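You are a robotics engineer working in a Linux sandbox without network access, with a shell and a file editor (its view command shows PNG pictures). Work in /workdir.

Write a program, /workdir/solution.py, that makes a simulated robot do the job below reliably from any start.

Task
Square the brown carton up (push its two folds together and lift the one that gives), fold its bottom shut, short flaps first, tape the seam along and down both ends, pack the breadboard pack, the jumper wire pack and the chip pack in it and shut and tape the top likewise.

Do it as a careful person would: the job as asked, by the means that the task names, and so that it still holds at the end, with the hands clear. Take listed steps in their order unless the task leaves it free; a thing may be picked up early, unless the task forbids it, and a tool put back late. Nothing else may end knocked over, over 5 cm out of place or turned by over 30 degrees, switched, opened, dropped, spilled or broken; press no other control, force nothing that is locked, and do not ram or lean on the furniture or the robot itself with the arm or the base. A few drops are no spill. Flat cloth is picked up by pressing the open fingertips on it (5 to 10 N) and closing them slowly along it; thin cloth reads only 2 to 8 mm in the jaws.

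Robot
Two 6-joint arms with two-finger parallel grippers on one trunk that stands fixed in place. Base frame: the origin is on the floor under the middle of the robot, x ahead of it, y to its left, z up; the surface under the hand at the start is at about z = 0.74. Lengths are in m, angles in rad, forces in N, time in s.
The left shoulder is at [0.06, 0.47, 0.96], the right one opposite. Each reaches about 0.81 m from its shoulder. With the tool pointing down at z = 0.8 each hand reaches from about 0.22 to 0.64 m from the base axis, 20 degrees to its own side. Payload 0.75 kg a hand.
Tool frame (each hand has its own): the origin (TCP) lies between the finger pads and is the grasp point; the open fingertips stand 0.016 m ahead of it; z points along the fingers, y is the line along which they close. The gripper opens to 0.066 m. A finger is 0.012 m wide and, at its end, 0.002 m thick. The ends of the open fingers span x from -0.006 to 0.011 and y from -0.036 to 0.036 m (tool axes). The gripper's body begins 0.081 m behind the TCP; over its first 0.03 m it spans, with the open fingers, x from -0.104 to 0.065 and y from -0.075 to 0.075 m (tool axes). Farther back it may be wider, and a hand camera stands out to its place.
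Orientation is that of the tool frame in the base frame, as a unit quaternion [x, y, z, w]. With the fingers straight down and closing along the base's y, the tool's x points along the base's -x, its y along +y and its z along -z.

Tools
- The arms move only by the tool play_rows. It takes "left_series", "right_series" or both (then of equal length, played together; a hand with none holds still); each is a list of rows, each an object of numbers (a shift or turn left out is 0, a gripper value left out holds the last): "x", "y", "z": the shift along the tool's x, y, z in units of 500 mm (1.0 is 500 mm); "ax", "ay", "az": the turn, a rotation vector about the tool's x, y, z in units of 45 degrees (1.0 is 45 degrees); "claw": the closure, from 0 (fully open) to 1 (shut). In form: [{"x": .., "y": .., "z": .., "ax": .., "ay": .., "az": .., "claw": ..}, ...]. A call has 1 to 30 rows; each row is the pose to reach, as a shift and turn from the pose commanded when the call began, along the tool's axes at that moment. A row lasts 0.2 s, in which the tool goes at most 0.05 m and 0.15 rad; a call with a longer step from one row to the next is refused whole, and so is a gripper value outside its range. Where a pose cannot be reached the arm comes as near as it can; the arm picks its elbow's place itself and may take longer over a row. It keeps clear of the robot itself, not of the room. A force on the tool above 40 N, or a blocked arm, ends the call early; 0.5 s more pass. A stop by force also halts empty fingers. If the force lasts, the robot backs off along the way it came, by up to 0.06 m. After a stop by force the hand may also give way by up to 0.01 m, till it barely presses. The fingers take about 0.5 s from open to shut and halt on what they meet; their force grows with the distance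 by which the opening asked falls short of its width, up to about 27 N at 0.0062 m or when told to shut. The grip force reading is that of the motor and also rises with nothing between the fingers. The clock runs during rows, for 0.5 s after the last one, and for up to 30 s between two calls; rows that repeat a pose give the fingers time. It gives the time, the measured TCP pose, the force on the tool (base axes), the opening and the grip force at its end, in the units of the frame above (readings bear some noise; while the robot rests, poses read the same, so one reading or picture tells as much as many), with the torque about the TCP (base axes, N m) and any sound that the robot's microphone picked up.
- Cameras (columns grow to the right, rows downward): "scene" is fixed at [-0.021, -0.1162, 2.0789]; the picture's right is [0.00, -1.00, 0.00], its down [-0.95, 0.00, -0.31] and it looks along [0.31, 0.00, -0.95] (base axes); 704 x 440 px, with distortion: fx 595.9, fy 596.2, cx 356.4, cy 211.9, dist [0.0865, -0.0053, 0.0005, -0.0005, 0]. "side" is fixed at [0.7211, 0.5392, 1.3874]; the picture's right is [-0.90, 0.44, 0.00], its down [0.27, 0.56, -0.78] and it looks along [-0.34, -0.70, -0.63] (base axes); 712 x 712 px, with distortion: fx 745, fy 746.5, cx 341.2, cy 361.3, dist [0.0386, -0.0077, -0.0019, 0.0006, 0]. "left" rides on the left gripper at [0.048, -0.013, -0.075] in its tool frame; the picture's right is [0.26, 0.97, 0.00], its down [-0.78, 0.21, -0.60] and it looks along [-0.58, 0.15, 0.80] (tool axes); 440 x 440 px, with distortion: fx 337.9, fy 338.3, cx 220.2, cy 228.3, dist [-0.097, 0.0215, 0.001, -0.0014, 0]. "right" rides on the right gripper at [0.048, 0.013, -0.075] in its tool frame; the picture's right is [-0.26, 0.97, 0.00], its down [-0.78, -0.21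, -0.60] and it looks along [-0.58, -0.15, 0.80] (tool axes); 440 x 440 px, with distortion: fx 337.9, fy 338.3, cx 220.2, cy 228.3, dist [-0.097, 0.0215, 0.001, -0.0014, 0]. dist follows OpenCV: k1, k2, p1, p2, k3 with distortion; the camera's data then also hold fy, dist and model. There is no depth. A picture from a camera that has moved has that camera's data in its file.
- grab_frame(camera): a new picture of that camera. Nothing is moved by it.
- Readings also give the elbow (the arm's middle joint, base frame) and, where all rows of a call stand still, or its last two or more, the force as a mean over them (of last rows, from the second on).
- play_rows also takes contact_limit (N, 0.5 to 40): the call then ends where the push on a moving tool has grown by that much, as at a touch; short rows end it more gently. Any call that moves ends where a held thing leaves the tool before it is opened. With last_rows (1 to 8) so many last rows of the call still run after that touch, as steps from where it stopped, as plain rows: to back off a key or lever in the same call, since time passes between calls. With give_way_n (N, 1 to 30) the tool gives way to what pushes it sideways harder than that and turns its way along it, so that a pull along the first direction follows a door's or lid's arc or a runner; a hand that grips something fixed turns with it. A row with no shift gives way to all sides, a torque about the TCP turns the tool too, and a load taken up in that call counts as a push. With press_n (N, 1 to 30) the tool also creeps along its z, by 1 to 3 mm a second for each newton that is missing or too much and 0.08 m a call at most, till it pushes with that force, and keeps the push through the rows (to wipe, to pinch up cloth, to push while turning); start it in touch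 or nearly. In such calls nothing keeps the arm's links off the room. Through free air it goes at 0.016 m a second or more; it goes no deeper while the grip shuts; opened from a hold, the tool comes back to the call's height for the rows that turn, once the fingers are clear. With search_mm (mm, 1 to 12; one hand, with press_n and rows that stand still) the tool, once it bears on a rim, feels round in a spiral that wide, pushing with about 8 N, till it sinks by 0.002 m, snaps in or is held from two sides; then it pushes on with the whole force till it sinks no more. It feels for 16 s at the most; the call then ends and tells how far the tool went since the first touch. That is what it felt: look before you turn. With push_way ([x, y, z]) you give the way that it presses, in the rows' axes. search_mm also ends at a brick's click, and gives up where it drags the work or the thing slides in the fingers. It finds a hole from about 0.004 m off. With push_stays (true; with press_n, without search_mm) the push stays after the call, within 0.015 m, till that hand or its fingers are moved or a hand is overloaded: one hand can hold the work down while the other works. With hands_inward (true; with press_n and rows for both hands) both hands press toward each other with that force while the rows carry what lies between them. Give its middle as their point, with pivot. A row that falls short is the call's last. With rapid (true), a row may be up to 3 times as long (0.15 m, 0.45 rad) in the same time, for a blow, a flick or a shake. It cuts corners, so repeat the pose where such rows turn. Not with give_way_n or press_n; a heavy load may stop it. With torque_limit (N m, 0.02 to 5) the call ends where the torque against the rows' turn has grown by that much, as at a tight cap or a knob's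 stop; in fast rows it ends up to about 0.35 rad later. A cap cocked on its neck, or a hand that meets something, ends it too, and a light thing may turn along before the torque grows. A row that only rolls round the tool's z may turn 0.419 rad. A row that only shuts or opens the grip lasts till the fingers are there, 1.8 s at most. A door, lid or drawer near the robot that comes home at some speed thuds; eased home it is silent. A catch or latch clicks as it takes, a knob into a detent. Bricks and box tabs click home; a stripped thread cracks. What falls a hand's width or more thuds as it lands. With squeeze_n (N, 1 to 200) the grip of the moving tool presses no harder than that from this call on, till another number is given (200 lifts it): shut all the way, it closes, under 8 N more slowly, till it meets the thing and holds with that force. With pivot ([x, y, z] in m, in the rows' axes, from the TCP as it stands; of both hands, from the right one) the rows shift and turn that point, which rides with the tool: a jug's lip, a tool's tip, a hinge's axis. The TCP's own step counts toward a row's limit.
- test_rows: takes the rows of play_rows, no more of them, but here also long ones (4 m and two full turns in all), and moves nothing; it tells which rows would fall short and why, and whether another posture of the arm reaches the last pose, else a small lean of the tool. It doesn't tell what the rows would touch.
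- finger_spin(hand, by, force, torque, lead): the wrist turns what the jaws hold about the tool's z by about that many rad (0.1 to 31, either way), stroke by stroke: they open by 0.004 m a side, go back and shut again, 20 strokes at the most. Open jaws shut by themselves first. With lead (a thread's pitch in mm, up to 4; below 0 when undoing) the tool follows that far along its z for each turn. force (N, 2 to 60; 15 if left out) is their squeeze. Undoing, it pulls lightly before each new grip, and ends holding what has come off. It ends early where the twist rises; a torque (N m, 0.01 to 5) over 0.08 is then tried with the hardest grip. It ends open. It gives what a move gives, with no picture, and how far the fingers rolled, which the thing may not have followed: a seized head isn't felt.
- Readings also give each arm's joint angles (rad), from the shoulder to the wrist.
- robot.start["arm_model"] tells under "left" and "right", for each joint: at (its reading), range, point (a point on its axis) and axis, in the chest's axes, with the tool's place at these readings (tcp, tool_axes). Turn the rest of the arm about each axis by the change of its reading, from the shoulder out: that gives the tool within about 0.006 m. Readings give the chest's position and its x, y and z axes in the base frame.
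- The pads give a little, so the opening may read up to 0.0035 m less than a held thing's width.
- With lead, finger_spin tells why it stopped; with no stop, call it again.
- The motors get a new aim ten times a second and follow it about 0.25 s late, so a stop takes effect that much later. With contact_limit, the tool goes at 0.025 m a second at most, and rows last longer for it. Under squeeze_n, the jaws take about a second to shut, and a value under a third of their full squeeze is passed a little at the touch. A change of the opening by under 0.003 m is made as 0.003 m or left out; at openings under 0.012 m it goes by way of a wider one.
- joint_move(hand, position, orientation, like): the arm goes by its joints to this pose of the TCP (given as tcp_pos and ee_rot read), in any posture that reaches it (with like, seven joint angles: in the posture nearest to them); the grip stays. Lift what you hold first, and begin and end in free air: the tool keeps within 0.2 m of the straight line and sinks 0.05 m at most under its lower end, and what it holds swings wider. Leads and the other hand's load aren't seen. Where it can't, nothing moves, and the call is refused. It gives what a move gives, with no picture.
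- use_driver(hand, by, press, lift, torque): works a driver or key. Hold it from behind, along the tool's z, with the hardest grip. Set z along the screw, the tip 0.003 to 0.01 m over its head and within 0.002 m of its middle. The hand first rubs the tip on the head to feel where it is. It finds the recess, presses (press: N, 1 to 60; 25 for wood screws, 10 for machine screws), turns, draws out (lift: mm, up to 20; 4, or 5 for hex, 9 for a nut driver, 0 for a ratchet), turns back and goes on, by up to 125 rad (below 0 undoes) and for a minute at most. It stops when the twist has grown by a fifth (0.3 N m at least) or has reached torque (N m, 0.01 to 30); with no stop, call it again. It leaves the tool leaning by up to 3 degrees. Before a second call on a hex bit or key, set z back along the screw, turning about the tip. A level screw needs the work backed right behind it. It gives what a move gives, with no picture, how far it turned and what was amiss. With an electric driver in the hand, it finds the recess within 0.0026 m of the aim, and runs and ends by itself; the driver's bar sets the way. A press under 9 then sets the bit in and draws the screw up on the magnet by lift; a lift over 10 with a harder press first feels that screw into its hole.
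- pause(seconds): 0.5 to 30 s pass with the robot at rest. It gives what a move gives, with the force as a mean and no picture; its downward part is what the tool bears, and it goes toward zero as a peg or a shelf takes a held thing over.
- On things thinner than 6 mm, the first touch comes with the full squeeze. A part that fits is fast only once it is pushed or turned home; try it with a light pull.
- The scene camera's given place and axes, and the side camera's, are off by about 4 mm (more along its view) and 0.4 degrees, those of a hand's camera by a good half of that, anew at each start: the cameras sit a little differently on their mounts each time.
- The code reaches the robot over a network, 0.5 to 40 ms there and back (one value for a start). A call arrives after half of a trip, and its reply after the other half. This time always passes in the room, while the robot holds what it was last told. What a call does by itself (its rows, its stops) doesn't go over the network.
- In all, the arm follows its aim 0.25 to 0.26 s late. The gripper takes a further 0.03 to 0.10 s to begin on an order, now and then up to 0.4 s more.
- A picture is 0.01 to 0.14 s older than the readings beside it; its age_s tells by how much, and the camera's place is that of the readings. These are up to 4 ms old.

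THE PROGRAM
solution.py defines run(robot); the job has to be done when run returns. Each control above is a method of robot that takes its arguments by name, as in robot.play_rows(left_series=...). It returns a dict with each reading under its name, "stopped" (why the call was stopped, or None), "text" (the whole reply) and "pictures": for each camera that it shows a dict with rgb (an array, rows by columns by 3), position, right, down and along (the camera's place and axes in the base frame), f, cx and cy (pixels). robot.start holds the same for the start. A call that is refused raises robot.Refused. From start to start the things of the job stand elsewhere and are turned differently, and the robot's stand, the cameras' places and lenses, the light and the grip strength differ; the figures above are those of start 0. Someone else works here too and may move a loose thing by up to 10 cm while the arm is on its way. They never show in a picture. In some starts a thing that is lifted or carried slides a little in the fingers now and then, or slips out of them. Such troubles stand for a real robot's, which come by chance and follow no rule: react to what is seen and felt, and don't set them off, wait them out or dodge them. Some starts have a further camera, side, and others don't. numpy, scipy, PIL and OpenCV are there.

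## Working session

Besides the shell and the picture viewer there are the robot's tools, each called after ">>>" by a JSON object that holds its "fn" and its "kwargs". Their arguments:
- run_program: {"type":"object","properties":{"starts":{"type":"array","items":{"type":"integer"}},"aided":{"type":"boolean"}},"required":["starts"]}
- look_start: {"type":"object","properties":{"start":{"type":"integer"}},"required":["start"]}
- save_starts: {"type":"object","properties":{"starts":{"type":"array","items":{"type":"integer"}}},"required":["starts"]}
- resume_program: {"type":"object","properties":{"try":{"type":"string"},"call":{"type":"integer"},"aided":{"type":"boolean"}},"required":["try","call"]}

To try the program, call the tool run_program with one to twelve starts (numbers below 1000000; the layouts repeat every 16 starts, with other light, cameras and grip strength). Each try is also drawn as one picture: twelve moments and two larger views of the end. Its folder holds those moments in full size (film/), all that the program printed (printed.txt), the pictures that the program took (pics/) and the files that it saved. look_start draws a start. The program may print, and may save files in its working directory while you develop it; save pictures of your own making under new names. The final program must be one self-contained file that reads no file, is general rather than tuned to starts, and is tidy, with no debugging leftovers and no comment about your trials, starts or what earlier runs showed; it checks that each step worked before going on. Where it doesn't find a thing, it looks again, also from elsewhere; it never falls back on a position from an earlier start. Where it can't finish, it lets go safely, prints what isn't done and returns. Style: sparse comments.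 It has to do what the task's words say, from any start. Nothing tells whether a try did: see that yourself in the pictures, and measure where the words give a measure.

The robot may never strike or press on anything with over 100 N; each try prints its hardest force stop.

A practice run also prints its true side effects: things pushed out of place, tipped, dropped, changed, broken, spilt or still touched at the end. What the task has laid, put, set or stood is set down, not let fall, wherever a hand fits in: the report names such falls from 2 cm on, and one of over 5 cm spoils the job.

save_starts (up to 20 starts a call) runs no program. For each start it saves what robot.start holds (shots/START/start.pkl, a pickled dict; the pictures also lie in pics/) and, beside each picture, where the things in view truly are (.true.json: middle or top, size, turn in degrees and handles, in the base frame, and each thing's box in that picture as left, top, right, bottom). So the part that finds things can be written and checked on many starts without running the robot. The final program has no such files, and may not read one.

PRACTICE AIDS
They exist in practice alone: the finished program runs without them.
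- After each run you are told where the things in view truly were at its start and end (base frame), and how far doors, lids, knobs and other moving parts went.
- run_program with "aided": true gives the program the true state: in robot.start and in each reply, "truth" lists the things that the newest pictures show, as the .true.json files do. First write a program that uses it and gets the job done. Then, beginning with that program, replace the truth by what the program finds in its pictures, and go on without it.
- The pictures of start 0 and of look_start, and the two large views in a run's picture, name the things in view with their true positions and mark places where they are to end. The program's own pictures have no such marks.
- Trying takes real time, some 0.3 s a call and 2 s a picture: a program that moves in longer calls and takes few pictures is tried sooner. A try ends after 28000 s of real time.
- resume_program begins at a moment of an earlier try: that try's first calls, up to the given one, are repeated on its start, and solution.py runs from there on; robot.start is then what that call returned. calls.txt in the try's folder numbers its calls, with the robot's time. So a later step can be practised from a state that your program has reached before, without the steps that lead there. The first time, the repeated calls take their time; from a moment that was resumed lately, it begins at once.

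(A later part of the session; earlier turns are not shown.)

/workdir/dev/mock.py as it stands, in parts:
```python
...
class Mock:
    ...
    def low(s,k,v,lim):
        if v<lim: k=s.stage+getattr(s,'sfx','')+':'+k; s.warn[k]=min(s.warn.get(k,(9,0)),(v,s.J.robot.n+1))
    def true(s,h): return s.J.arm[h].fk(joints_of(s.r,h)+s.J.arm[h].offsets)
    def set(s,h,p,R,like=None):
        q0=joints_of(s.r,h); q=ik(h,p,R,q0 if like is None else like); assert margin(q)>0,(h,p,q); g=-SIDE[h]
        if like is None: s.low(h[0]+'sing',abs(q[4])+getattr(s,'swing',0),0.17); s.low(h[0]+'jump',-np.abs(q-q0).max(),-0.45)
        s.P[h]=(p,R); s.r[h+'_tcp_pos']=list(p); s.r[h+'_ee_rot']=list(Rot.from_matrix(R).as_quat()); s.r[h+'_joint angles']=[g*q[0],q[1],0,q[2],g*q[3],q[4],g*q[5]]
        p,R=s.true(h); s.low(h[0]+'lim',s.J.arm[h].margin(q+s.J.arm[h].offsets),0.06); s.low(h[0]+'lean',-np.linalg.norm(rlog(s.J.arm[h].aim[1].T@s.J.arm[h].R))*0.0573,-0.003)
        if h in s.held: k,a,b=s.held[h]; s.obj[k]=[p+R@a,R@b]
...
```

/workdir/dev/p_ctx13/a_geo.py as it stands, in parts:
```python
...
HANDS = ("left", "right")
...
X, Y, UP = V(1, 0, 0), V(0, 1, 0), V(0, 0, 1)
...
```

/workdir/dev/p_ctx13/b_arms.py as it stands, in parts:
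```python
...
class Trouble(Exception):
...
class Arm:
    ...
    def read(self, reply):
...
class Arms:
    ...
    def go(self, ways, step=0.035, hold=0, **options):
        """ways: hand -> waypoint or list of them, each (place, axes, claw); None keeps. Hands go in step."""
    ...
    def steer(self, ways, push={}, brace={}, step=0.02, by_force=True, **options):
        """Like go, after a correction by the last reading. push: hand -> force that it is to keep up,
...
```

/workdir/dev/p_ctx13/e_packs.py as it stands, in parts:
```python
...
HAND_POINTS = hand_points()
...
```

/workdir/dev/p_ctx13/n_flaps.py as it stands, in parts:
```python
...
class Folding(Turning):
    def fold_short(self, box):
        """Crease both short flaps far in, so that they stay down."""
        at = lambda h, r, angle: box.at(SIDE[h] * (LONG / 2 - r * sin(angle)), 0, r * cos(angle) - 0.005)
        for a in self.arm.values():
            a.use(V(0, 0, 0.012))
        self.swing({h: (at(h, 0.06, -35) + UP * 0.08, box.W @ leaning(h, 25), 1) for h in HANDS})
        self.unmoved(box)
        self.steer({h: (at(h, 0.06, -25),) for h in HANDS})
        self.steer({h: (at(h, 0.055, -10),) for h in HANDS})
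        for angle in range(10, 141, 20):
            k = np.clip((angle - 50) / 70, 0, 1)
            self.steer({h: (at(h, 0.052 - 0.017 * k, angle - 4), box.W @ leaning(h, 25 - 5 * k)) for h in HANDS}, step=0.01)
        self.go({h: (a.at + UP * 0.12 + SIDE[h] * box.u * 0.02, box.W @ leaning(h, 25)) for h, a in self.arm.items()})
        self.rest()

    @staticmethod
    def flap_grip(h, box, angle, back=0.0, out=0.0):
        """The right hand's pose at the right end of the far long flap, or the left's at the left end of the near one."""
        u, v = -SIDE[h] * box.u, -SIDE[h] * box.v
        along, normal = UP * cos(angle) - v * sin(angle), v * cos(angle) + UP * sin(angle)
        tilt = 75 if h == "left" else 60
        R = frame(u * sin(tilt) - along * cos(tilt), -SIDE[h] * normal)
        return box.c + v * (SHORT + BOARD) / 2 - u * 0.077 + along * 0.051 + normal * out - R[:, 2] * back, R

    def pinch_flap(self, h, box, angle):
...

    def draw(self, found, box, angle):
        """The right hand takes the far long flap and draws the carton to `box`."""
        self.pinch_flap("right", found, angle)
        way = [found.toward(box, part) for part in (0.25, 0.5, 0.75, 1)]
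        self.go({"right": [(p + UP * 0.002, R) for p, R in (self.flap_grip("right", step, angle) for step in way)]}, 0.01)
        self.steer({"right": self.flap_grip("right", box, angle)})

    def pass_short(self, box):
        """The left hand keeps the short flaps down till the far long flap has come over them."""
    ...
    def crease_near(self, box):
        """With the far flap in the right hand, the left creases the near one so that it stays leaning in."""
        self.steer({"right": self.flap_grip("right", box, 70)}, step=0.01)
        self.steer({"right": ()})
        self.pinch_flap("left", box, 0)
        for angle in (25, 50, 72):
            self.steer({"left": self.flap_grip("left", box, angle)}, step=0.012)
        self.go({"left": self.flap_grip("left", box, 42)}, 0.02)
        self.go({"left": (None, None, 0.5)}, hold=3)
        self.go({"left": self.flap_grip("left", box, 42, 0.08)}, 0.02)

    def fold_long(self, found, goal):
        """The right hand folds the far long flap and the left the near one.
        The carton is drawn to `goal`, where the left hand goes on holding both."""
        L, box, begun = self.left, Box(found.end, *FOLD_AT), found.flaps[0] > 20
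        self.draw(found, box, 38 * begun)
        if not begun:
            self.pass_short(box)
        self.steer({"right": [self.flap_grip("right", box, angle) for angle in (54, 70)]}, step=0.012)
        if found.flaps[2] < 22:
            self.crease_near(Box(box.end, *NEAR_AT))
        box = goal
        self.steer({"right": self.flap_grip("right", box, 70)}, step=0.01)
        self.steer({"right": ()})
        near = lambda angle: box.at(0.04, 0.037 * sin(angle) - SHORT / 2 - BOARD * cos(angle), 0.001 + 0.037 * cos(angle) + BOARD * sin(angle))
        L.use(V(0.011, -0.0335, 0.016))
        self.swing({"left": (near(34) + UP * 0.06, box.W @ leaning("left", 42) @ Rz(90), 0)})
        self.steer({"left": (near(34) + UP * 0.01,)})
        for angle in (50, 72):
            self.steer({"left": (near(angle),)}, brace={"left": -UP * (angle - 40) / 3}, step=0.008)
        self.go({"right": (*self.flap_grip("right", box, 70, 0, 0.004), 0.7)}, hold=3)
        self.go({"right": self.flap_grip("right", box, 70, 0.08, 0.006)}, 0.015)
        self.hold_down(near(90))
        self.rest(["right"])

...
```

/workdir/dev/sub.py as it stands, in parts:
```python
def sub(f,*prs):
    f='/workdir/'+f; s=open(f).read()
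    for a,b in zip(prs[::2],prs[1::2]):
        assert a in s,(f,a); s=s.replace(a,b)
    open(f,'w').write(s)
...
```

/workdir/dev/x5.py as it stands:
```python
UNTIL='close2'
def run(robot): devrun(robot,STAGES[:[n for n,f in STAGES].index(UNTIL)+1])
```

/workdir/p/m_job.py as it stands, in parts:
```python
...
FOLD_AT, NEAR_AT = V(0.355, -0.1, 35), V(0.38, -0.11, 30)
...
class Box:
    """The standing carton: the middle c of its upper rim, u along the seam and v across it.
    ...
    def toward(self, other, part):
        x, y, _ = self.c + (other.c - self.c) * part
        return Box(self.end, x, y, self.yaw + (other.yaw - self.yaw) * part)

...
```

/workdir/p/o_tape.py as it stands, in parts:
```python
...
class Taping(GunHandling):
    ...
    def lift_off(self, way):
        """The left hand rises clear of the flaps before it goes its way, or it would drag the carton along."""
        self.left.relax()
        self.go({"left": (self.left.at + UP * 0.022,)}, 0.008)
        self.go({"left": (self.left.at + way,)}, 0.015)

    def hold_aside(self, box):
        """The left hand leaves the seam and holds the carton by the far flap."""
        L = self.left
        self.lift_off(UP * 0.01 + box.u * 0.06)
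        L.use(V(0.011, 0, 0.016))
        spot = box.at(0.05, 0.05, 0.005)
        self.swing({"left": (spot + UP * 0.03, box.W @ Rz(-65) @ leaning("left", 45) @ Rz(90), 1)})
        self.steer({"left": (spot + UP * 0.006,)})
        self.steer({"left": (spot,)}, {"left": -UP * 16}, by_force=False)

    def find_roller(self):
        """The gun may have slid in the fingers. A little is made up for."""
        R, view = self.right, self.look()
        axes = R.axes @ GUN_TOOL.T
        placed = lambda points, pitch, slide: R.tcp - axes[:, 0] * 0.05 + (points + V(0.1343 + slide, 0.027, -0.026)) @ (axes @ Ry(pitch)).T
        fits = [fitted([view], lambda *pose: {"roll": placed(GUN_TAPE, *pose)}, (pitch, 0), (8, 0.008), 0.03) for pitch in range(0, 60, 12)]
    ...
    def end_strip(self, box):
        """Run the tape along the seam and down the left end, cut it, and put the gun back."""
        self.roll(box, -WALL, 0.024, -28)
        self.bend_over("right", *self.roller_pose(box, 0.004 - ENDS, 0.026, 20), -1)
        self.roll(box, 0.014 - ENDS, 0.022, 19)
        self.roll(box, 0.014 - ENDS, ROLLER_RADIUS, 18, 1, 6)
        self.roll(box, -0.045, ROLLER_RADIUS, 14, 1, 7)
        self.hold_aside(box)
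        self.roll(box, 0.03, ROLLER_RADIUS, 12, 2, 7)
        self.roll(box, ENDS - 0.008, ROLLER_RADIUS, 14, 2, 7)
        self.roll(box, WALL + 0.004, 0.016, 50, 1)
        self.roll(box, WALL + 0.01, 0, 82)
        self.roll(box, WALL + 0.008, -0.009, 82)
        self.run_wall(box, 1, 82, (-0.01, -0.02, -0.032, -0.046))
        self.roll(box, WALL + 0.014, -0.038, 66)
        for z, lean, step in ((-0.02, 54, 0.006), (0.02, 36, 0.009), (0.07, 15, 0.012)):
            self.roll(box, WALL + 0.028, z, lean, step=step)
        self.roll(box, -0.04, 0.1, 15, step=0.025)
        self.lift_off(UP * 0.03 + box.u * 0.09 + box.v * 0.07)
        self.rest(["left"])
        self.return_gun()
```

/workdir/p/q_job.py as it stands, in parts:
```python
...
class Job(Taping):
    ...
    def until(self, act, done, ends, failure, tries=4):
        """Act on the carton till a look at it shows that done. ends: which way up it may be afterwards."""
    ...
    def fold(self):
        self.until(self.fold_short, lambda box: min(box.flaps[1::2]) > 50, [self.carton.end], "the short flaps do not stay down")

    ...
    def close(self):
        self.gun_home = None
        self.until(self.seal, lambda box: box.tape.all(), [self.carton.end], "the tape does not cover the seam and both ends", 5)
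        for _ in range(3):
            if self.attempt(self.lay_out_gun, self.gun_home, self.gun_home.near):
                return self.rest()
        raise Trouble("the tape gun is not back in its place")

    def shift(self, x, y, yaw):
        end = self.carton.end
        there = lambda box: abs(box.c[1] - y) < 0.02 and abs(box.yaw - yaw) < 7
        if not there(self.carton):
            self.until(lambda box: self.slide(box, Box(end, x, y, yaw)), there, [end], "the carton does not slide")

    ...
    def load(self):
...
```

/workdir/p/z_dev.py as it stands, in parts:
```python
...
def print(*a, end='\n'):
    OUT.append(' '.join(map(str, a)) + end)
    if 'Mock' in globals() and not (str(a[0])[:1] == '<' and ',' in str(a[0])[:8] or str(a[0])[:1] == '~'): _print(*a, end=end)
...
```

```bash
cd /workdir; cat > dev/buckle.py <<'E'
import pickle,glob,sys
for d in sorted(sum((glob.glob(f'/workdir/runs/{int(a):03d}_*') for a in sys.argv[1:]),[])):
    try: L=pickle.load(open(d+'/log.pkl','rb')); M=pickle.load(open(d+'/marks.pkl','rb'))
    except Exception: continue
    if 'flip' not in M or 'close' not in M: continue
    s=d[-11:]
    for name in ('back top flap','front top flap'):
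        v=[(e[3],t['now']) for e in L if e[0]=='move' for t in e[2].get('truth',[]) if t['name'].endswith(name)]
        a=[(x,n) for n,x in v if M['stand'][0]<n<M['load' if 'load' in M else 'flip'][0]]; b=[x for n,x in v if 'short2' in M and M['load'][0]<n<M['short2'][0]]
        s+=f" | {name[:4]} max {max(a)[0]:.0f}@{max(a)[1]} min {min(a)[0]:.0f} rest {b[-1] if b else None}"
    print(s)
E
python3 dev/buckle.py 72 73 74 75 76 77 78 79 80 81 82 83
```

```text
072_start20 | back max 6@289 min -1 rest 0.7 | fron max 6@210 min -5 rest 0.1
072_start25 | back max 3@299 min -1 rest 0.8 | fron max 6@227 min -1 rest -0.8
072_start26 | back max 5@297 min -1 rest 0.6 | fron max 7@221 min -3 rest -0.4
078_start31 | back max 3@298 min -1 rest 0.9 | fron max 6@223 min -0 rest -0.2
078_start32 | back max 3@278 min -1 rest 0.6 | fron max 7@281 min 0 rest -0.7
083_start33 | back max 6@292 min -1 rest 0.0 | fron max 6@248 min -4 rest 0.0
083_start34 | back max 17@276 min -4 rest 4.5 | fron max 7@207 min -8 rest -0.9
083_start35 | back max 4@230 min -0 rest 0.5 | fron max 7@211 min -0 rest -0.8
083_start36 | back max 4@286 min -1 rest 0.4 | fron max 6@206 min -2 rest -0.2
083_start45 | back max 5@324 min -1 rest 0.5 | fron max 7@226 min -1 rest -0.1
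083_start46 | back max 8@279 min -1 rest 0.7 | fron max 7@206 min -6 rest -0.5
```

```bash
cd /workdir; grep -h "^!!" runs/0[6-8]*/dev.txt | sed 's/^!!@[0-9]* //; s/\[(.*//; s/row [0-9]*/row/; s/\[.*//' | cut -c1-70 | sort | uniq -c | sort -rn; grep -l "has been moved\|not where" runs/*/dev.txt; cat > /tmp/a.py <<'E'
import pickle,glob,numpy as np
for d in sorted(glob.glob('/workdir/runs/0[6-8]*')):
    try: L=pickle.load(open(d+'/log.pkl','rb'))
    except Exception: continue
    last={}
    for e in L:
        if e[0]!='move': continue
        r=e[2]
        for t in r.get('truth',[]):
            n=t['name']
            if n in('brown carton','red tape gun') or n.endswith('pack'):
                c=np.array(t['centre'])
                if n in last and np.linalg.norm(c-last[n][0])>0.025 and abs(c[2]-last[n][0][2])<0.002 and e[3]-last[n][1]<=4:
                    dist=min(np.linalg.norm(np.array(r[h+'_tcp_pos'])-c) for h in('left','right')); z=min(r[h+'_tcp_pos'][2] for h in('left','right'))
                    if z>c[2]+0.05 and min(last[n][2],z)>c[2]+0.05 and (n!='brown carton' or c[2]<0.76): print(d[-11:],e[3],n,last[n][0],c,round(dist,2))
                last[n]=(c,e[3],min(r[h+'_tcp_pos'][2] for h in('left','right')))
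E
python3 /tmp/a.py | head -30
```

```text
     26 the right arm cannot reach 
     19 the tape does not take 
      9 the strip could not be begun 
      6 the left arm cannot reach 
      6 the jumper wire pack is not where it was seen 
      5 a move was stopped: stopped in row (left hand): the held thing left  
      5 a move was stopped: out of reach 
      4 a move was stopped: stopped in row (right hand): the held thing left 
      4 a move was stopped: stopped in row (right hand): the held thing lef 
      3 the tape gun is not to be seen 
      3 a move was stopped: stopped in row (right hand): the force on the to 
      2 the tape gun does not lie as it should 
      2 a move was stopped: stopped in row (right hand): the held thing left t
      1 the long flaps are not held shut 
      1 the flap is not in the fingers 
      1 the fingers missed the jumper wire pack 
      1 the fingers came down on the jumper wire pack 
      1 the fingers came down on the breadboard pack 
      1 the carton does not stand as it should 
      1 it found no way there; nothing moved 
      1 a move was stopped: stopped in row (right hand): the arm was blocked 
      1 a move was stopped: stopped in row (right hand): the arm was blocke 
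      1 a move was stopped: stopped in row (left hand): the held thing left th
      1 a move was stopped: stopped in row (left hand): the force on the too 
      1 a move was stopped: stopped in row (left hand): the arm was blocked; 
      1 None None
runs/064_start17/dev.txt
/061_start7 443 breadboard pack [ 0.338 -0.016  0.754] [0.363 0.007 0.754] 0.22
/061_start7 443 jumper wire pack [ 0.327 -0.006  0.777] [0.353 0.017 0.777] 0.2
/061_start7 443 chip pack [ 0.324 -0.006  0.802] [0.35  0.017 0.802] 0.18
/061_start7 444 breadboard pack [0.363 0.007 0.754] [ 0.401 -0.043  0.754] 0.17
/061_start7 444 jumper wire pack [0.353 0.017 0.777] [ 0.391 -0.033  0.777] 0.17
/061_start7 444 chip pack [0.35  0.017 0.802] [ 0.388 -0.033  0.802] 0.16
/063_start7 441 breadboard pack [0.379 0.014 0.755] [ 0.373 -0.089  0.755] 0.17
/063_start7 441 jumper wire pack [0.37  0.022 0.778] [ 0.361 -0.088  0.778] 0.16
/063_start7 441 chip pack [0.368 0.03  0.802] [ 0.355 -0.084  0.802] 0.15
/063_start7 461 breadboard pack [ 0.4   -0.101  0.755] [ 0.365 -0.155  0.755] 0.14
/063_start7 461 jumper wire pack [ 0.388 -0.099  0.778] [ 0.352 -0.153  0.778] 0.13
/063_start7 461 chip pack [ 0.377 -0.096  0.802] [ 0.341 -0.151  0.802] 0.12
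064_start17 201 brown carton [ 0.352 -0.052  0.742] [ 0.339 -0.087  0.742] 0.14
064_start18 158 brown carton [ 0.353 -0.048  0.742] [ 0.34  -0.083  0.742] 0.13
064_start18 655 breadboard pack [0.372 0.008 0.754] [ 0.372 -0.093  0.754] 0.16
064_start18 655 jumper wire pack [0.36  0.012 0.777] [ 0.361 -0.097  0.777] 0.15
064_start18 655 chip pack [0.363 0.011 0.802] [ 0.363 -0.096  0.802] 0.13
064_start18 664 breadboard pack [ 0.368 -0.094  0.754] [ 0.393 -0.105  0.754] 0.12
064_start18 664 jumper wire pack [ 0.356 -0.099  0.777] [ 0.381 -0.109  0.777] 0.11
064_start18 664 chip pack [ 0.348 -0.104  0.802] [ 0.372 -0.113  0.802] 0.1
064_start18 675 breadboard pack [ 0.397 -0.105  0.754] [ 0.354 -0.156  0.754] 0.12
064_start18 675 jumper wire pack [ 0.385 -0.108  0.777] [ 0.342 -0.159  0.777] 0.11
064_start18 675 chip pack [ 0.376 -0.112  0.802] [ 0.332 -0.163  0.802] 0.1
064_start19 70 chip pack [0.311 0.037 0.752] [0.324 0.078 0.752] 0.09
064_start19 72 chip pack [0.324 0.078 0.752] [0.332 0.104 0.752] 0.15
064_start19 611 breadboard pack [0.377 0.01  0.754] [ 0.369 -0.093  0.754] 0.17
064_start19 611 jumper wire pack [0.371 0.014 0.776] [ 0.362 -0.092  0.777] 0.16
064_start19 611 chip pack [0.37  0.014 0.801] [ 0.361 -0.093  0.802] 0.14
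064_start19 620 breadboard pack [ 0.367 -0.095  0.754] [ 0.392 -0.104  0.754] 0.13
064_start19 620 jumper wire pack [ 0.36  -0.094  0.777] [ 0.385 -0.103  0.777] 0.12Exception ignored on flushing sys.stdout:
BrokenPipeError: [Errno 32] Broken pipe
```

```bash
cd /workdir; cat > /tmp/e.py <<'E'
exec(open('dev/sub.py').read())
sub('p/n_flaps.py','''    def draw(self, found, box, angle):
        """The right hand takes the far long flap and draws the carton to `box`."""
        self.pinch_flap("right", found, angle)
        way = [found.toward(box, part) for part in (0.25, 0.5, 0.75, 1)]
        self.go({"right": [(p + UP * 0.002, R) for p, R in (self.flap_grip("right", step, angle) for step in way)]}, 0.01)
        self.steer({"right": self.flap_grip("right", box, angle)})
''','''    def draw(self, found, box, angle):
        """With the far long flap in its fingers, the right hand draws the carton to `box`."""
        way = [found.toward(box, part) for part in (0.25, 0.5, 0.75, 1)]
        self.go({"right": [(p + UP * 0.002 * (not angle), R) for p, R in (self.flap_grip("right", step, angle) for step in way)]}, 0.01)
        self.steer({"right": self.flap_grip("right", box, angle)})
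        return box
''','''        self.steer({"right": self.flap_grip("right", box, 70)}, step=0.01)
        self.steer({"right": ()})
        self.pinch_flap("left", box, 0)
        for angle in (25, 50, 72):
            self.steer({"left": self.flap_grip("left", box, angle)}, step=0.012)
''','''        self.pinch_flap("left", box, 0)
        for angle in (25, 50, 72):
            self.steer({"left": self.flap_grip("left", box, angle)}, step=0.012)
        self.creased.add("near")
''','''    def fold_long(self, found, goal):''','''    def fold_long(self, box, goal):''',
'''        L, box, begun = self.left, Box(found.end, *FOLD_AT), found.flaps[0] > 20
        self.draw(found, box, 38 * begun)
        if not begun:
            self.pass_short(box)
        self.steer({"right": [self.flap_grip("right", box, angle) for angle in (54, 70)]}, step=0.012)
        if found.flaps[2] < 22:
            self.crease_near(Box(box.end, *NEAR_AT))
        box = goal
        self.steer({"right": self.flap_grip("right", box, 70)}, step=0.01)
        self.steer({"right": ()})
''','''        L = self.left
        self.creased &= {flap for flap, angle in zip(("far", "near"), box.flaps[::2]) if angle > 18}
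        self.pinch_flap("right", box, 44 * ("far" in self.creased))
        if "far" not in self.creased:
            box = self.draw(box, Box(box.end, *FOLD_AT), 0)
            self.pass_short(box)
        self.steer({"right": [self.flap_grip("right", box, angle) for angle in (54, 70)]}, step=0.012)
        self.creased.add("far")
        if "near" not in self.creased:
            box = self.draw(box, Box(box.end, *NEAR_AT), 70)
            self.crease_near(box)
        box = self.draw(box, goal, 70)
''','''25 - 5 * k)) for h in HANDS}, step=0.01)
''','''25 - 5 * k)) for h in HANDS}, step=0.01)
            if angle < 90 and (self.right.push - self.left.push) @ box.u > 36:
                raise Trouble("the short flaps are jammed")
''')
sub('p/q_job.py','''        self.gun_home = None
''','''        self.gun_home, self.creased = None, set()
''','''        self.until(self.fold_short, lambda box''','''        def fold_short(box):
            self.shift(box.c[0], np.clip(box.c[1], -0.09, 0.02), 0)
            self.fold_short(self.carton)

        self.until(fold_short, lambda box''')
E
python3 /tmp/e.py; cat > /tmp/a.py <<'E'
import pickle,glob,numpy as np
for d in sorted(glob.glob('/workdir/runs/0[78]*')):
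    try: L=pickle.load(open(d+'/log.pkl','rb')); M=pickle.load(open(d+'/marks.pkl','rb'))
    except Exception: continue
    for st in ('short','short2'):
        if st in M:
            n=M[st][0]; print(d[-11:],st,[round(e[2]['left_contact_force'][1]-e[2]['right_contact_force'][1]) for e in L if e[0]=='move' and n+4<e[3]<n+13])
E
python3 /tmp/a.py | tail -20; cat dev/all.sh
```

```text
078_start27 short [10, 15, 14, 12, -1, -7, -10, -1]
078_start28 short [11, 14, 16, 13, 3, -7, -11, 1]
078_start30 short [8, 14, 15, 9, -2, -7, -9, -2]
078_start31 short [10, 14, 16, 11, 2, -8, -13, 0]
078_start31 short2 [10, 15, 15, 12, 6, -7, -6, 0]
078_start32 short [10, 15, 13, 10, -4, -5, -8, -2]
078_start32 short2 [10, 15, 13, 9, 4, -5, -5, -2]
082_start27 short2 [11, 14, 14, 9, 4, -6, -6, -1]
083_start33 short [9, 15, 14, 11, 4, -7, -10, -2]
083_start33 short2 [10, 14, 14, 11, 5, -8, -8, -1]
083_start34 short [10, 16, 14, 12, 0, -4, -10, 1]
083_start34 short2 [19, 54, -4, 0, -2, 0, 0, 0]
083_start35 short [11, 14, 13, 7, -4, -7, -13, 0]
083_start35 short2 [9, 14, 13, 6, 1, -6, -7, -1]
083_start36 short [11, 15, 13, 10, -1, -9, -11, -2]
083_start36 short2 [10, 15, 14, 10, 2, -6, -5, -1]
083_start45 short [10, 14, 14, 12, -2, -4, -10, -1]
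083_start45 short2 [11, 14, 14, 10, 6, -5, -7, -2]
083_start46 short [10, 14, 13, 11, -3, -7, -11, -1]
083_start46 short2 [9, 14, 14, 11, 4, -5, -7, -1]
cd /workdir; (python3 dev/mock.py ${1:-dev/x5.py} 0,1,2,3,4,5,6,7 > /tmp/o1.txt & python3 dev/mock.py ${1:-dev/x5.py} 8,9,10,11,12,13,14,15 > /tmp/o2.txt; wait); cat /tmp/o1.txt /tmp/o2.txt | sed 's/ long2\?:[lr]box=-\?[0-9]@[0-9]*//g; s/calls.*pics [0-9]*//; s/ clear_table:l\(chip\|brea\|jump\)=-\?[0-9]@[0-9]*//g; s/ tape2\?:hands=1[0-9]@[0-9]*//g; s/(.new., [0-9]*), //g' | cut -c1-400
```

```bash
cd /workdir; cat > /tmp/e.py <<'E'
exec(open('dev/sub.py').read())
sub('p/n_flaps.py','UP * 0.002 * (not angle)','UP * 0.002','box.u > 36','box.u > 32')
E
python3 /tmp/e.py; sh dev/all.sh
```

```text
0 t=762  Not 340,-135 38.0 Not 340,-135 38.0 end_strip:rlean=-48@239 end_strip:rsing=6@239 end_strip:hands=9@260 load2:lbox=-2@373 end_strip2:rlean=-48@509 end_strip2:rsing=6@509 end_strip2:hands=8@519 end_strip2:rplatform=7@524
1 t=770  Not 340,-135 38.0 Not 340,-135 38.0 clear_table:ljump=-60@40 end_strip:rlean=-48@242 end_strip:rsing=6@242 end_strip:hands=9@263 load2:lbox=-2@379 end_strip2:rlean=-48@513 end_strip2:rsing=6@513 end_strip2:hands=7@524 end_strip2:rplatform=9@530 return_gun2:rwall=10@548
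2 t=756  Not 340,-135 38.0 Not 340,-135 38.0 end_strip:rlean=-48@230 end_strip:rsing=6@230 end_strip:hands=9@240 load2:lbox=-2@364 end_strip2:rlean=-48@500 end_strip2:rsing=6@500 end_strip2:hands=8@510 end_strip2:rplatform=8@515
3 t=761  Not 340,-135 38.0 Not 340,-135 38.0 end_strip:rlean=-48@230 end_strip:rsing=6@230 end_strip:hands=8@251 load2:lbox=-2@364 end_strip2:rlean=-48@500 end_strip2:rsing=6@500 end_strip2:hands=8@521 end_strip2:rplatform=7@515
4 t=742  Not 340,-135 38.0 Not 340,-135 38.0 end_strip:rlean=-48@230 end_strip:rsing=6@230 end_strip:hands=9@240 flip:rgun=4@324 load2:lbox=-2@367 end_strip2:rlean=-48@501 end_strip2:rsing=6@501 end_strip2:hands=8@522 end_strip2:rplatform=8@518
5 t=753  Not 340,-135 38.0 Not 340,-135 38.0 end_strip:rlean=-48@230 end_strip:rsing=6@230 end_strip:hands=9@251 load2:lbox=-2@367 end_strip2:rlean=-48@501 end_strip2:rsing=6@501 end_strip2:hands=8@522 end_strip2:rplatform=8@518
6 t=764  Not 340,-135 38.0 Not 340,-135 38.0 clear_table:lplatform=-6@44 end_strip:rlean=-48@239 end_strip:rsing=6@239 end_strip:hands=9@249 load2:lbox=-2@374 end_strip2:rlean=-48@510 end_strip2:rsing=6@510 end_strip2:hands=8@531 end_strip2:rplatform=9@527
7 t=750  Not 340,-135 38.0 Not 340,-135 38.0 end_strip:rlean=-48@230 end_strip:rsing=6@230 end_strip:hands=9@240 load2:lbox=-2@367 end_strip2:rlean=-48@501 end_strip2:rsing=6@501 end_strip2:hands=8@511 end_strip2:rplatform=9@518
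8 t=770  Not 340,-135 38.0 Not 340,-135 38.0 end_strip:rlean=-48@248 end_strip:rsing=6@248 end_strip:hands=9@258 load2:lbox=-2@385 end_strip2:rlean=-48@519 end_strip2:rsing=6@519 end_strip2:hands=8@529 end_strip2:rplatform=9@536
9 t=753  Not 340,-135 38.0 Not 340,-135 38.0 end_strip:rlean=-48@230 end_strip:rsing=6@230 end_strip:hands=9@240 load2:lbox=-2@366 end_strip2:rlean=-48@500 end_strip2:rsing=6@500 end_strip2:hands=8@510 end_strip2:rplatform=7@515
10 t=750  Not 340,-135 38.0 Not 340,-135 38.0 clear_table:lplatform=7@19 end_strip:rlean=-48@230 end_strip:rsing=6@230 end_strip:hands=9@240 load2:lbox=-2@367 end_strip2:rlean=-48@501 end_strip2:rsing=6@501 end_strip2:hands=8@511 end_strip2:rplatform=9@518
11 t=740  Not 340,-135 38.0 Not 340,-135 38.0 clear_table:lplatform=6@32 square:rgun=-0@70 end_strip:rlean=-48@230 end_strip:rsing=6@230 end_strip:hands=9@240 flip:rgun=3@300 load2:lbox=-2@365 end_strip2:rlean=-48@501 end_strip2:rsing=6@501 end_strip2:hands=8@522 end_strip2:rplatform=9@518
12 t=757  Not 340,-135 38.0 Not 340,-135 38.0 end_strip:rlean=-48@239 end_strip:rsing=6@239 end_strip:hands=9@249 load2:lbox=-2@376 end_strip2:rlean=-48@510 end_strip2:rsing=6@510 end_strip2:hands=7@521 end_strip2:rplatform=9@527
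13 t=820  Not 340,-135 38.0 Not 340,-135 38.0 end_strip:rlean=-48@242 end_strip:rsing=6@242 end_strip:hands=7@263 load2:lbox=-2@391 end_strip2:rlean=-48@537 end_strip2:rsing=6@537 end_strip2:hands=3@548 end_strip2:rplatform=10@553
14 t=743  Not 340,-135 38.0 Not 340,-135 38.0 end_strip:rlean=-48@230 end_strip:rsing=6@230 end_strip:hands=8@251 load2:lbox=-2@364 end_strip2:rlean=-48@500 end_strip2:rsing=6@500 end_strip2:hands=8@521 end_strip2:rplatform=7@515
15 t=842  Not 340,-135 38.0 Not 340,-135 38.0 clear_table:lplatform=8@20 end_strip:rlean=-48@253 end_strip:rsing=6@253 end_strip:hands=7@274 load2:lbox=-2@401 end_strip2:rlean=-48@548 end_strip2:rsing=6@548 end_strip2:hands=4@559 end_strip2:rplatform=9@564
```

```bash
cd /workdir; grep -n "hands" dev/mock.py | cut -c1-260; python3 dev/mock.py dev/x5.py 13 v 2>&1 | grep -n "hands\|@54[0-9]\|@55[0-3]" | cut -c1-200 | tail -20
```

```text
40:        C={h:s.cloud(h) for h in HANDS}; s.low('hands',KDTree(C['left']).query(C['right'])[0].min(),0.015)
99:def feel(J,hands,way=-UP,force=5,far=0.04,step=0):
100:    J.go({h:(J.arm[h].at+way*(0.012 if far>0.03 else 0.004),) for h in hands}); return {h:J.arm[h].pos for h in hands}
1:13 t=820 calls 490 pics 104 Not 340,-135 38.0 Not 340,-135 38.0 long:lbox=1@180 long:rbox=-1@193 end_strip:rlean=-48@242 end_strip:rsing=6@242 end_strip:hands=7@263 load2:lbox=-2@391 long2:lbox=1@47
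```

```bash
cd /workdir; sed -n 12,50p dev/mock.py | cut -c1-240
```

```text
        s.start=pickle.load(open(f'/workdir/shots/{n%16}/start.pkl','rb')); s.r={k:v for k,v in s.start.items() if k!='pictures'}; T={}
        for f in glob.glob(f'/workdir/shots/{n%16}/pics/*.true.json'): T.update({t['name']:t for t in json.load(open(f))['things']})
        g=T.get('red tape gun'); G=Rz(g['yaw'] if g else 35 if n%16==3 else 10); t=T['brown carton']
        s.obj={k:[V(*T[k]['centre']),Rz(T[k]['yaw'])] for k in PACKS}
        s.obj['gun']=[V(*g['centre'])+G@V(.0367,.0113,0) if g else V(.545,-.395,.769) if n%16==3 else V(.45,-.455,.769),G]
        s.lie(*t['centre'][:2],t['yaw']+90,2.2); s.flaps=dict(bottom=(0,)*4,top=(0,)*4)
        s.lay=n%16; s.edge=0.17 if n%16 in(1,2,13) else 0.22; rng=np.random.default_rng(n)
        s.off={h:np.r_[0,0,0,rng.choice([-1,1],3)*0.1] for h in HANDS}; s.held={}; s.P={}; s.warn={}; s.stage=''; s.calls=0; s.pics=0; s.J=None
        s.r.update(stopped=None,text='',truth=[])
        for h in HANDS: s.P[h]=fk(h,joints_of(s.r,h))
    def lie(s,x,y,yaw,shear): W=Rz(yaw); s.shear=shear; s.obj['box']=[V(x,y,TABLE+BOARD)+W@V(0,-cos(shear),sin(shear))*SHORT/2,W]
    def low(s,k,v,lim):
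        if v<lim: k=s.stage+getattr(s,'sfx','')+':'+k; s.warn[k]=min(s.warn.get(k,(9,0)),(v,s.J.robot.n+1))
    def true(s,h): return s.J.arm[h].fk(joints_of(s.r,h)+s.J.arm[h].offsets)
    def set(s,h,p,R,like=None):
        q0=joints_of(s.r,h); q=ik(h,p,R,q0 if like is None else like); assert margin(q)>0,(h,p,q); g=-SIDE[h]
        if like is None: s.low(h[0]+'sing',abs(q[4])+getattr(s,'swing',0),0.17); s.low(h[0]+'jump',-np.abs(q-q0).max(),-0.45)
        s.P[h]=(p,R); s.r[h+'_tcp_pos']=list(p); s.r[h+'_ee_rot']=list(Rot.from_matrix(R).as_quat()); s.r[h+'_joint angles']=[g*q[0],q[1],0,q[2],g*q[3],q[4],g*q[5]]
        p,R=s.true(h); s.low(h[0]+'lim',s.J.arm[h].margin(q+s.J.arm[h].offsets),0.06); s.low(h[0]+'lean',-np.linalg.norm(rlog(s.J.arm[h].aim[1].T@s.J.arm[h].R))*0.0573,-0.003)
        if h in s.held: k,a,b=s.held[h]; s.obj[k]=[p+R@a,R@b]
    def cloud(s,h):
        p,R=s.true(h); H=HAND_POINTS.copy(); f=np.arange(len(H))<112; H[f,1]-=np.sign(H[f,1])*(0.066-s.r[h+'_width'])/2; P=p+H@R.T
        el,wr=chain(h,joints_of(s.r,h))[1][2:4]; P=np.vstack([P]+[el+(wr-el)*t+CUBE*0.05 for t in np.linspace(0,1,7)])
        P=np.vstack([P,p+(V(0.012,0,-0.19)+CUBE*(0.1,0.07,0.06))@R.T])
        if s.held.get(h,[0])[0]=='gun': P=np.vstack([P,s.obj['gun'][0]+GUNPTS@s.obj['gun'][1].T])
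        return P
    def check(s):
        e=getattr(s.J,'carton',None); s.sfx='2' if e and (e.end=='top') else ''
        C={h:s.cloud(h) for h in HANDS}; s.low('hands',KDTree(C['left']).query(C['right'])[0].min(),0.015)
        for h,P in C.items():
            x,y,z=P.T; k=h[0]; body=P[112:len(HAND_POINTS)+56]
            s.low(k+'table',body[:,2].min()-TABLE,0.004); s.low(k+'wall',y.min()+0.02+[.63,.644,.67,.638,.628,.632,.63,.686,.642,.632,.624,.62,.63,.676,.638,.68][s.lay],0.01)
            s.low(k+'bench',np.maximum(s.edge+0.05-y,z-BENCH).min(),0.001); s.low(k+'platform',np.maximum(x-0.19,z-0.835).min(),0.01)
            s.low(k+'leaflet',np.max([0.57-x,z-0.745-(x-0.57)*1.2,z-0.88,y-0.12,-0.42-y,x*0+(s.stage=="clear_table")],0).min(),0.0)
            for name,(c,R) in s.obj.items():
                if name in PACKS and s.held.get(h,[0])[0]!=name: s.low(k+name[:4],-(PACKS[name][1]/2-np.abs((P-c)@R)).min(1).max(),0.002)
            if 'right' not in s.held or s.held['right'][0]!='gun':
                l=(P-s.obj['gun'][0])@s.obj['gun'][1]; s.low(k+'gun',np.maximum(np.hypot(l[:,0],l[:,1])-0.055,l[:,2]-0.029).min(),0.005)
            c,W=s.obj['box']; parts=carton(c,W,s.shear,**s.flaps); d=9
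```

```bash
cd /workdir; python3 - <<'E'
import re
s=open('dev/mock.py').read()
s=s.replace("""s.low('hands',KDTree(C['left']).query(C['right'])[0].min(),0.015)
""","""dd,ii=KDTree(C['left']).query(C['right']); s.low('hands',dd.min(),0.015)
        if 'hd' in sys.argv and dd.min()<0.012: j=dd.argmin(); pl,Rl=s.true('left'); pr,Rr=s.true('right'); print(s.J.robot.n+1,round(dd.min()*1e3),'L',ii[j],((C['left'][ii[j]]-pl)@Rl*1e3).round(),'R',j,((C['right'][j]-pr)@Rr*1e3).round(),len(HAND_POINTS))
""")
open('dev/mock.py','w').write(s)
E
python3 dev/mock.py dev/x5.py 13 hd 2>&1 | cut -c1-150 | tail -22
```

```text
13 t=820 calls 490 pics 104 Not 340,-135 38.0 Not 340,-135 38.0 long:lbox=1@180 long:rbox=-1@193 end_strip:rlean=-48@242 end_strip:rsing=6@242 end_str
```

```bash
cd /workdir; grep -n "'hd'" dev/mock.py | cut -c1-60; sed -i "s/pr,Rr=s.true('right'); print(/pr,Rr=s.true('right'); _print(/" dev/mock.py; python3 dev/mock.py dev/x5.py 13 hd 2>&1 | cut -c1-150 | tail -12
```

```text
41:        if 'hd' in sys.argv and dd.min()<0.012: j=dd.argm
13 t=820 calls 490 pics 104 Not 340,-135 38.0 Not 340,-135 38.0 long:lbox=1@180 long:rbox=-1@193 end_strip:rlean=-48@242 end_strip:rsing=6@242 end_str
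```

```bash
cd /workdir; sed -n 1,10p dev/mock.py | cut -c1-200; tail -22 dev/mock.py | cut -c1-220
```

```text
# dry run of p/*.py + experiment on a kinematic mock: python3 dev/mock.py dev/x.py START[,START..] [v]
import sys,os,io,contextlib,traceback,pickle,json,glob,time
from scipy.optimize import least_squares
SRC=''.join(open(f).read() for f in sorted(glob.glob('/workdir/p/*.py')))+'RESUME=None\n'+open(sys.argv[1]).read()
os.makedirs('/tmp/mock',exist_ok=True); open('/tmp/mock/sol.py','w').write(SRC); exec(compile(SRC,'/tmp/mock/sol.py','exec')); os.chdir('/tmp/mock')
class Refused(Exception): pass
def col(kind,g=110): x,y=TINT[kind]*(1.3 if kind in('red','blue','green') else 1); return (g*math.exp(x),g,g*math.exp(y))
GUNPTS=np.vstack([[V(0.054*cos(a),0.054*sin(a),z) for a in range(0,360,20) for z in (-.025,.025)],[V(0.108+0.0125*cos(a),-0.0575+0.0125*sin(a),z) for a in range(0,360,45) for z in(-.028,.028)],block(V
class Mock:
    Refused=Refused
def swing(J,*a,**k): M.swing=1; _swing(J,*a,**k); M.swing=0
Arms.swing=swing
def hook(name,after=None,before=None):
    if not hasattr(Job,name): return
    old=getattr(Job,name)
    def new(J,*a,**k):
        M.J=J; keep=M.stage; M.stage=name.replace('fold_','') if name not in('drag','carry','travel') else keep
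        if before: before(J,*a,**k)
        r=old(J,*a,**k)
        if after: after(J,*a,**k)
        M.stage=keep; return r
    setattr(Job,name,new)
def cal(J):
    M.J=J
    for h,a in J.arm.items(): J.errors[h][:6]=a.offsets=M.off[h]; a.base=J.base_shift(h,J.errors[h]); a.read(J.reply); J.travel(h,a.posture(REST[h],DOWN))
Job.calibrate=cal
exec(open('/workdir/dev/hooks.py').read())
for n in map(int,sys.argv[2].split(',')) if sys.argv[2]!='all' else range(16):
    M=Mock(n); o=io.StringIO(); t0=time.time()
    with contextlib.redirect_stdout(o): run(M)
    o=o.getvalue(); print(n,f"t={M.r['time_s']:.0f} calls {M.calls} pics {M.pics}",*[l for l in o.splitlines() if l.startswith(('EXC','Not','!!'))],' '.join(f'{k}={v*(100 if k[-3:] in("ing","lim","ump") else 1000):.0f}@{
    if 'v' in sys.argv: print(o)
```

```bash
cd /workdir; python3 dev/mock.py dev/x5.py 13 hd v 2>&1 | grep " L [0-9]" | cut -c1-150 | tail -22
```

```text
547 5 L 65 [-6. -3. 16.] R 1606 [-132.  -21.  126.] 1500
547 4 L 65 [-6. -3. 16.] R 1604 [-139.  -17.  131.] 1500
547 7 L 65 [-6. -3. 16.] R 1604 [-139.  -17.  131.] 1500
547 6 L 477 [-108.  -25.  -98.] R 1584 [-16.  11.  31.] 1500
547 7 L 477 [-108.  -25.  -98.] R 1584 [-16.  11.  31.] 1500
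547 12 L 476 [-108.  -25. -106.] R 1582 [-13.  29.  30.] 1500
547 10 L 476 [-108.  -25. -106.] R 1582 [-13.  29.  30.] 1500
548 11 L 484 [-108.  -17.  -99.] R 1576 [-35.  76.  46.] 1500
548 9 L 484 [-108.  -17.  -99.] R 1574 [-49.  82.  57.] 1500
548 6 L 484 [-108.  -17.  -99.] R 1574 [-49.  82.  57.] 1500
548 3 L 477 [-108.  -25.  -98.] R 1574 [-49.  82.  57.] 1500
548 7 L 477 [-108.  -25.  -98.] R 1574 [-49.  82.  57.] 1500
548 11 L 526 [-95. -25. -98.] R 1572 [-64.  82.  69.] 1500
548 11 L 526 [-95. -25. -98.] R 1572 [-64.  82.  69.] 1500
558 11 L 526 [-95. -25. -98.] R 1570 [-78.  75.  80.] 1500
558 6 L 477 [-108.  -25.  -98.] R 1570 [-78.  75.  80.] 1500
558 4 L 477 [-108.  -25.  -98.] R 1570 [-78.  75.  80.] 1500
558 6 L 484 [-108.  -17.  -99.] R 1570 [-78.  75.  80.] 1500
558 8 L 484 [-108.  -17.  -99.] R 1570 [-78.  75.  80.] 1500
559 7 L 112 [-25. -54. -44.] R 1604 [-139.  -17.  131.] 1500
559 6 L 112 [-25. -54. -44.] R 1612 [-139.  -42.  131.] 1500
559 11 L 484 [-108.  -17.  -99.] R 1594 [-77. -18.  79.] 1500
```

```bash
cd /workdir; cat > /tmp/e.py <<'E'
exec(open('dev/sub.py').read())
sub('p/o_tape.py','(self.left.at + UP * 0.022,)}, 0.008)','(self.left.at + UP * 0.013,)}, 0.005)','UP * 0.01 + box.u * 0.06','UP * 0.016 + box.u * 0.06','UP * 0.03 + box.u * 0.09','UP * 0.035 + box.u * 0.09')
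E
python3 /tmp/e.py; python3 dev/mock.py dev/x5.py 13,15 2>&1 | grep -o "[a-z_2]*:hands=[-0-9@]*"; ./mk dev/x5.py
```

```text
end_strip:hands=7@263
end_strip2:hands=3@548
end_strip:hands=7@274
end_strip2:hands=4@559
```

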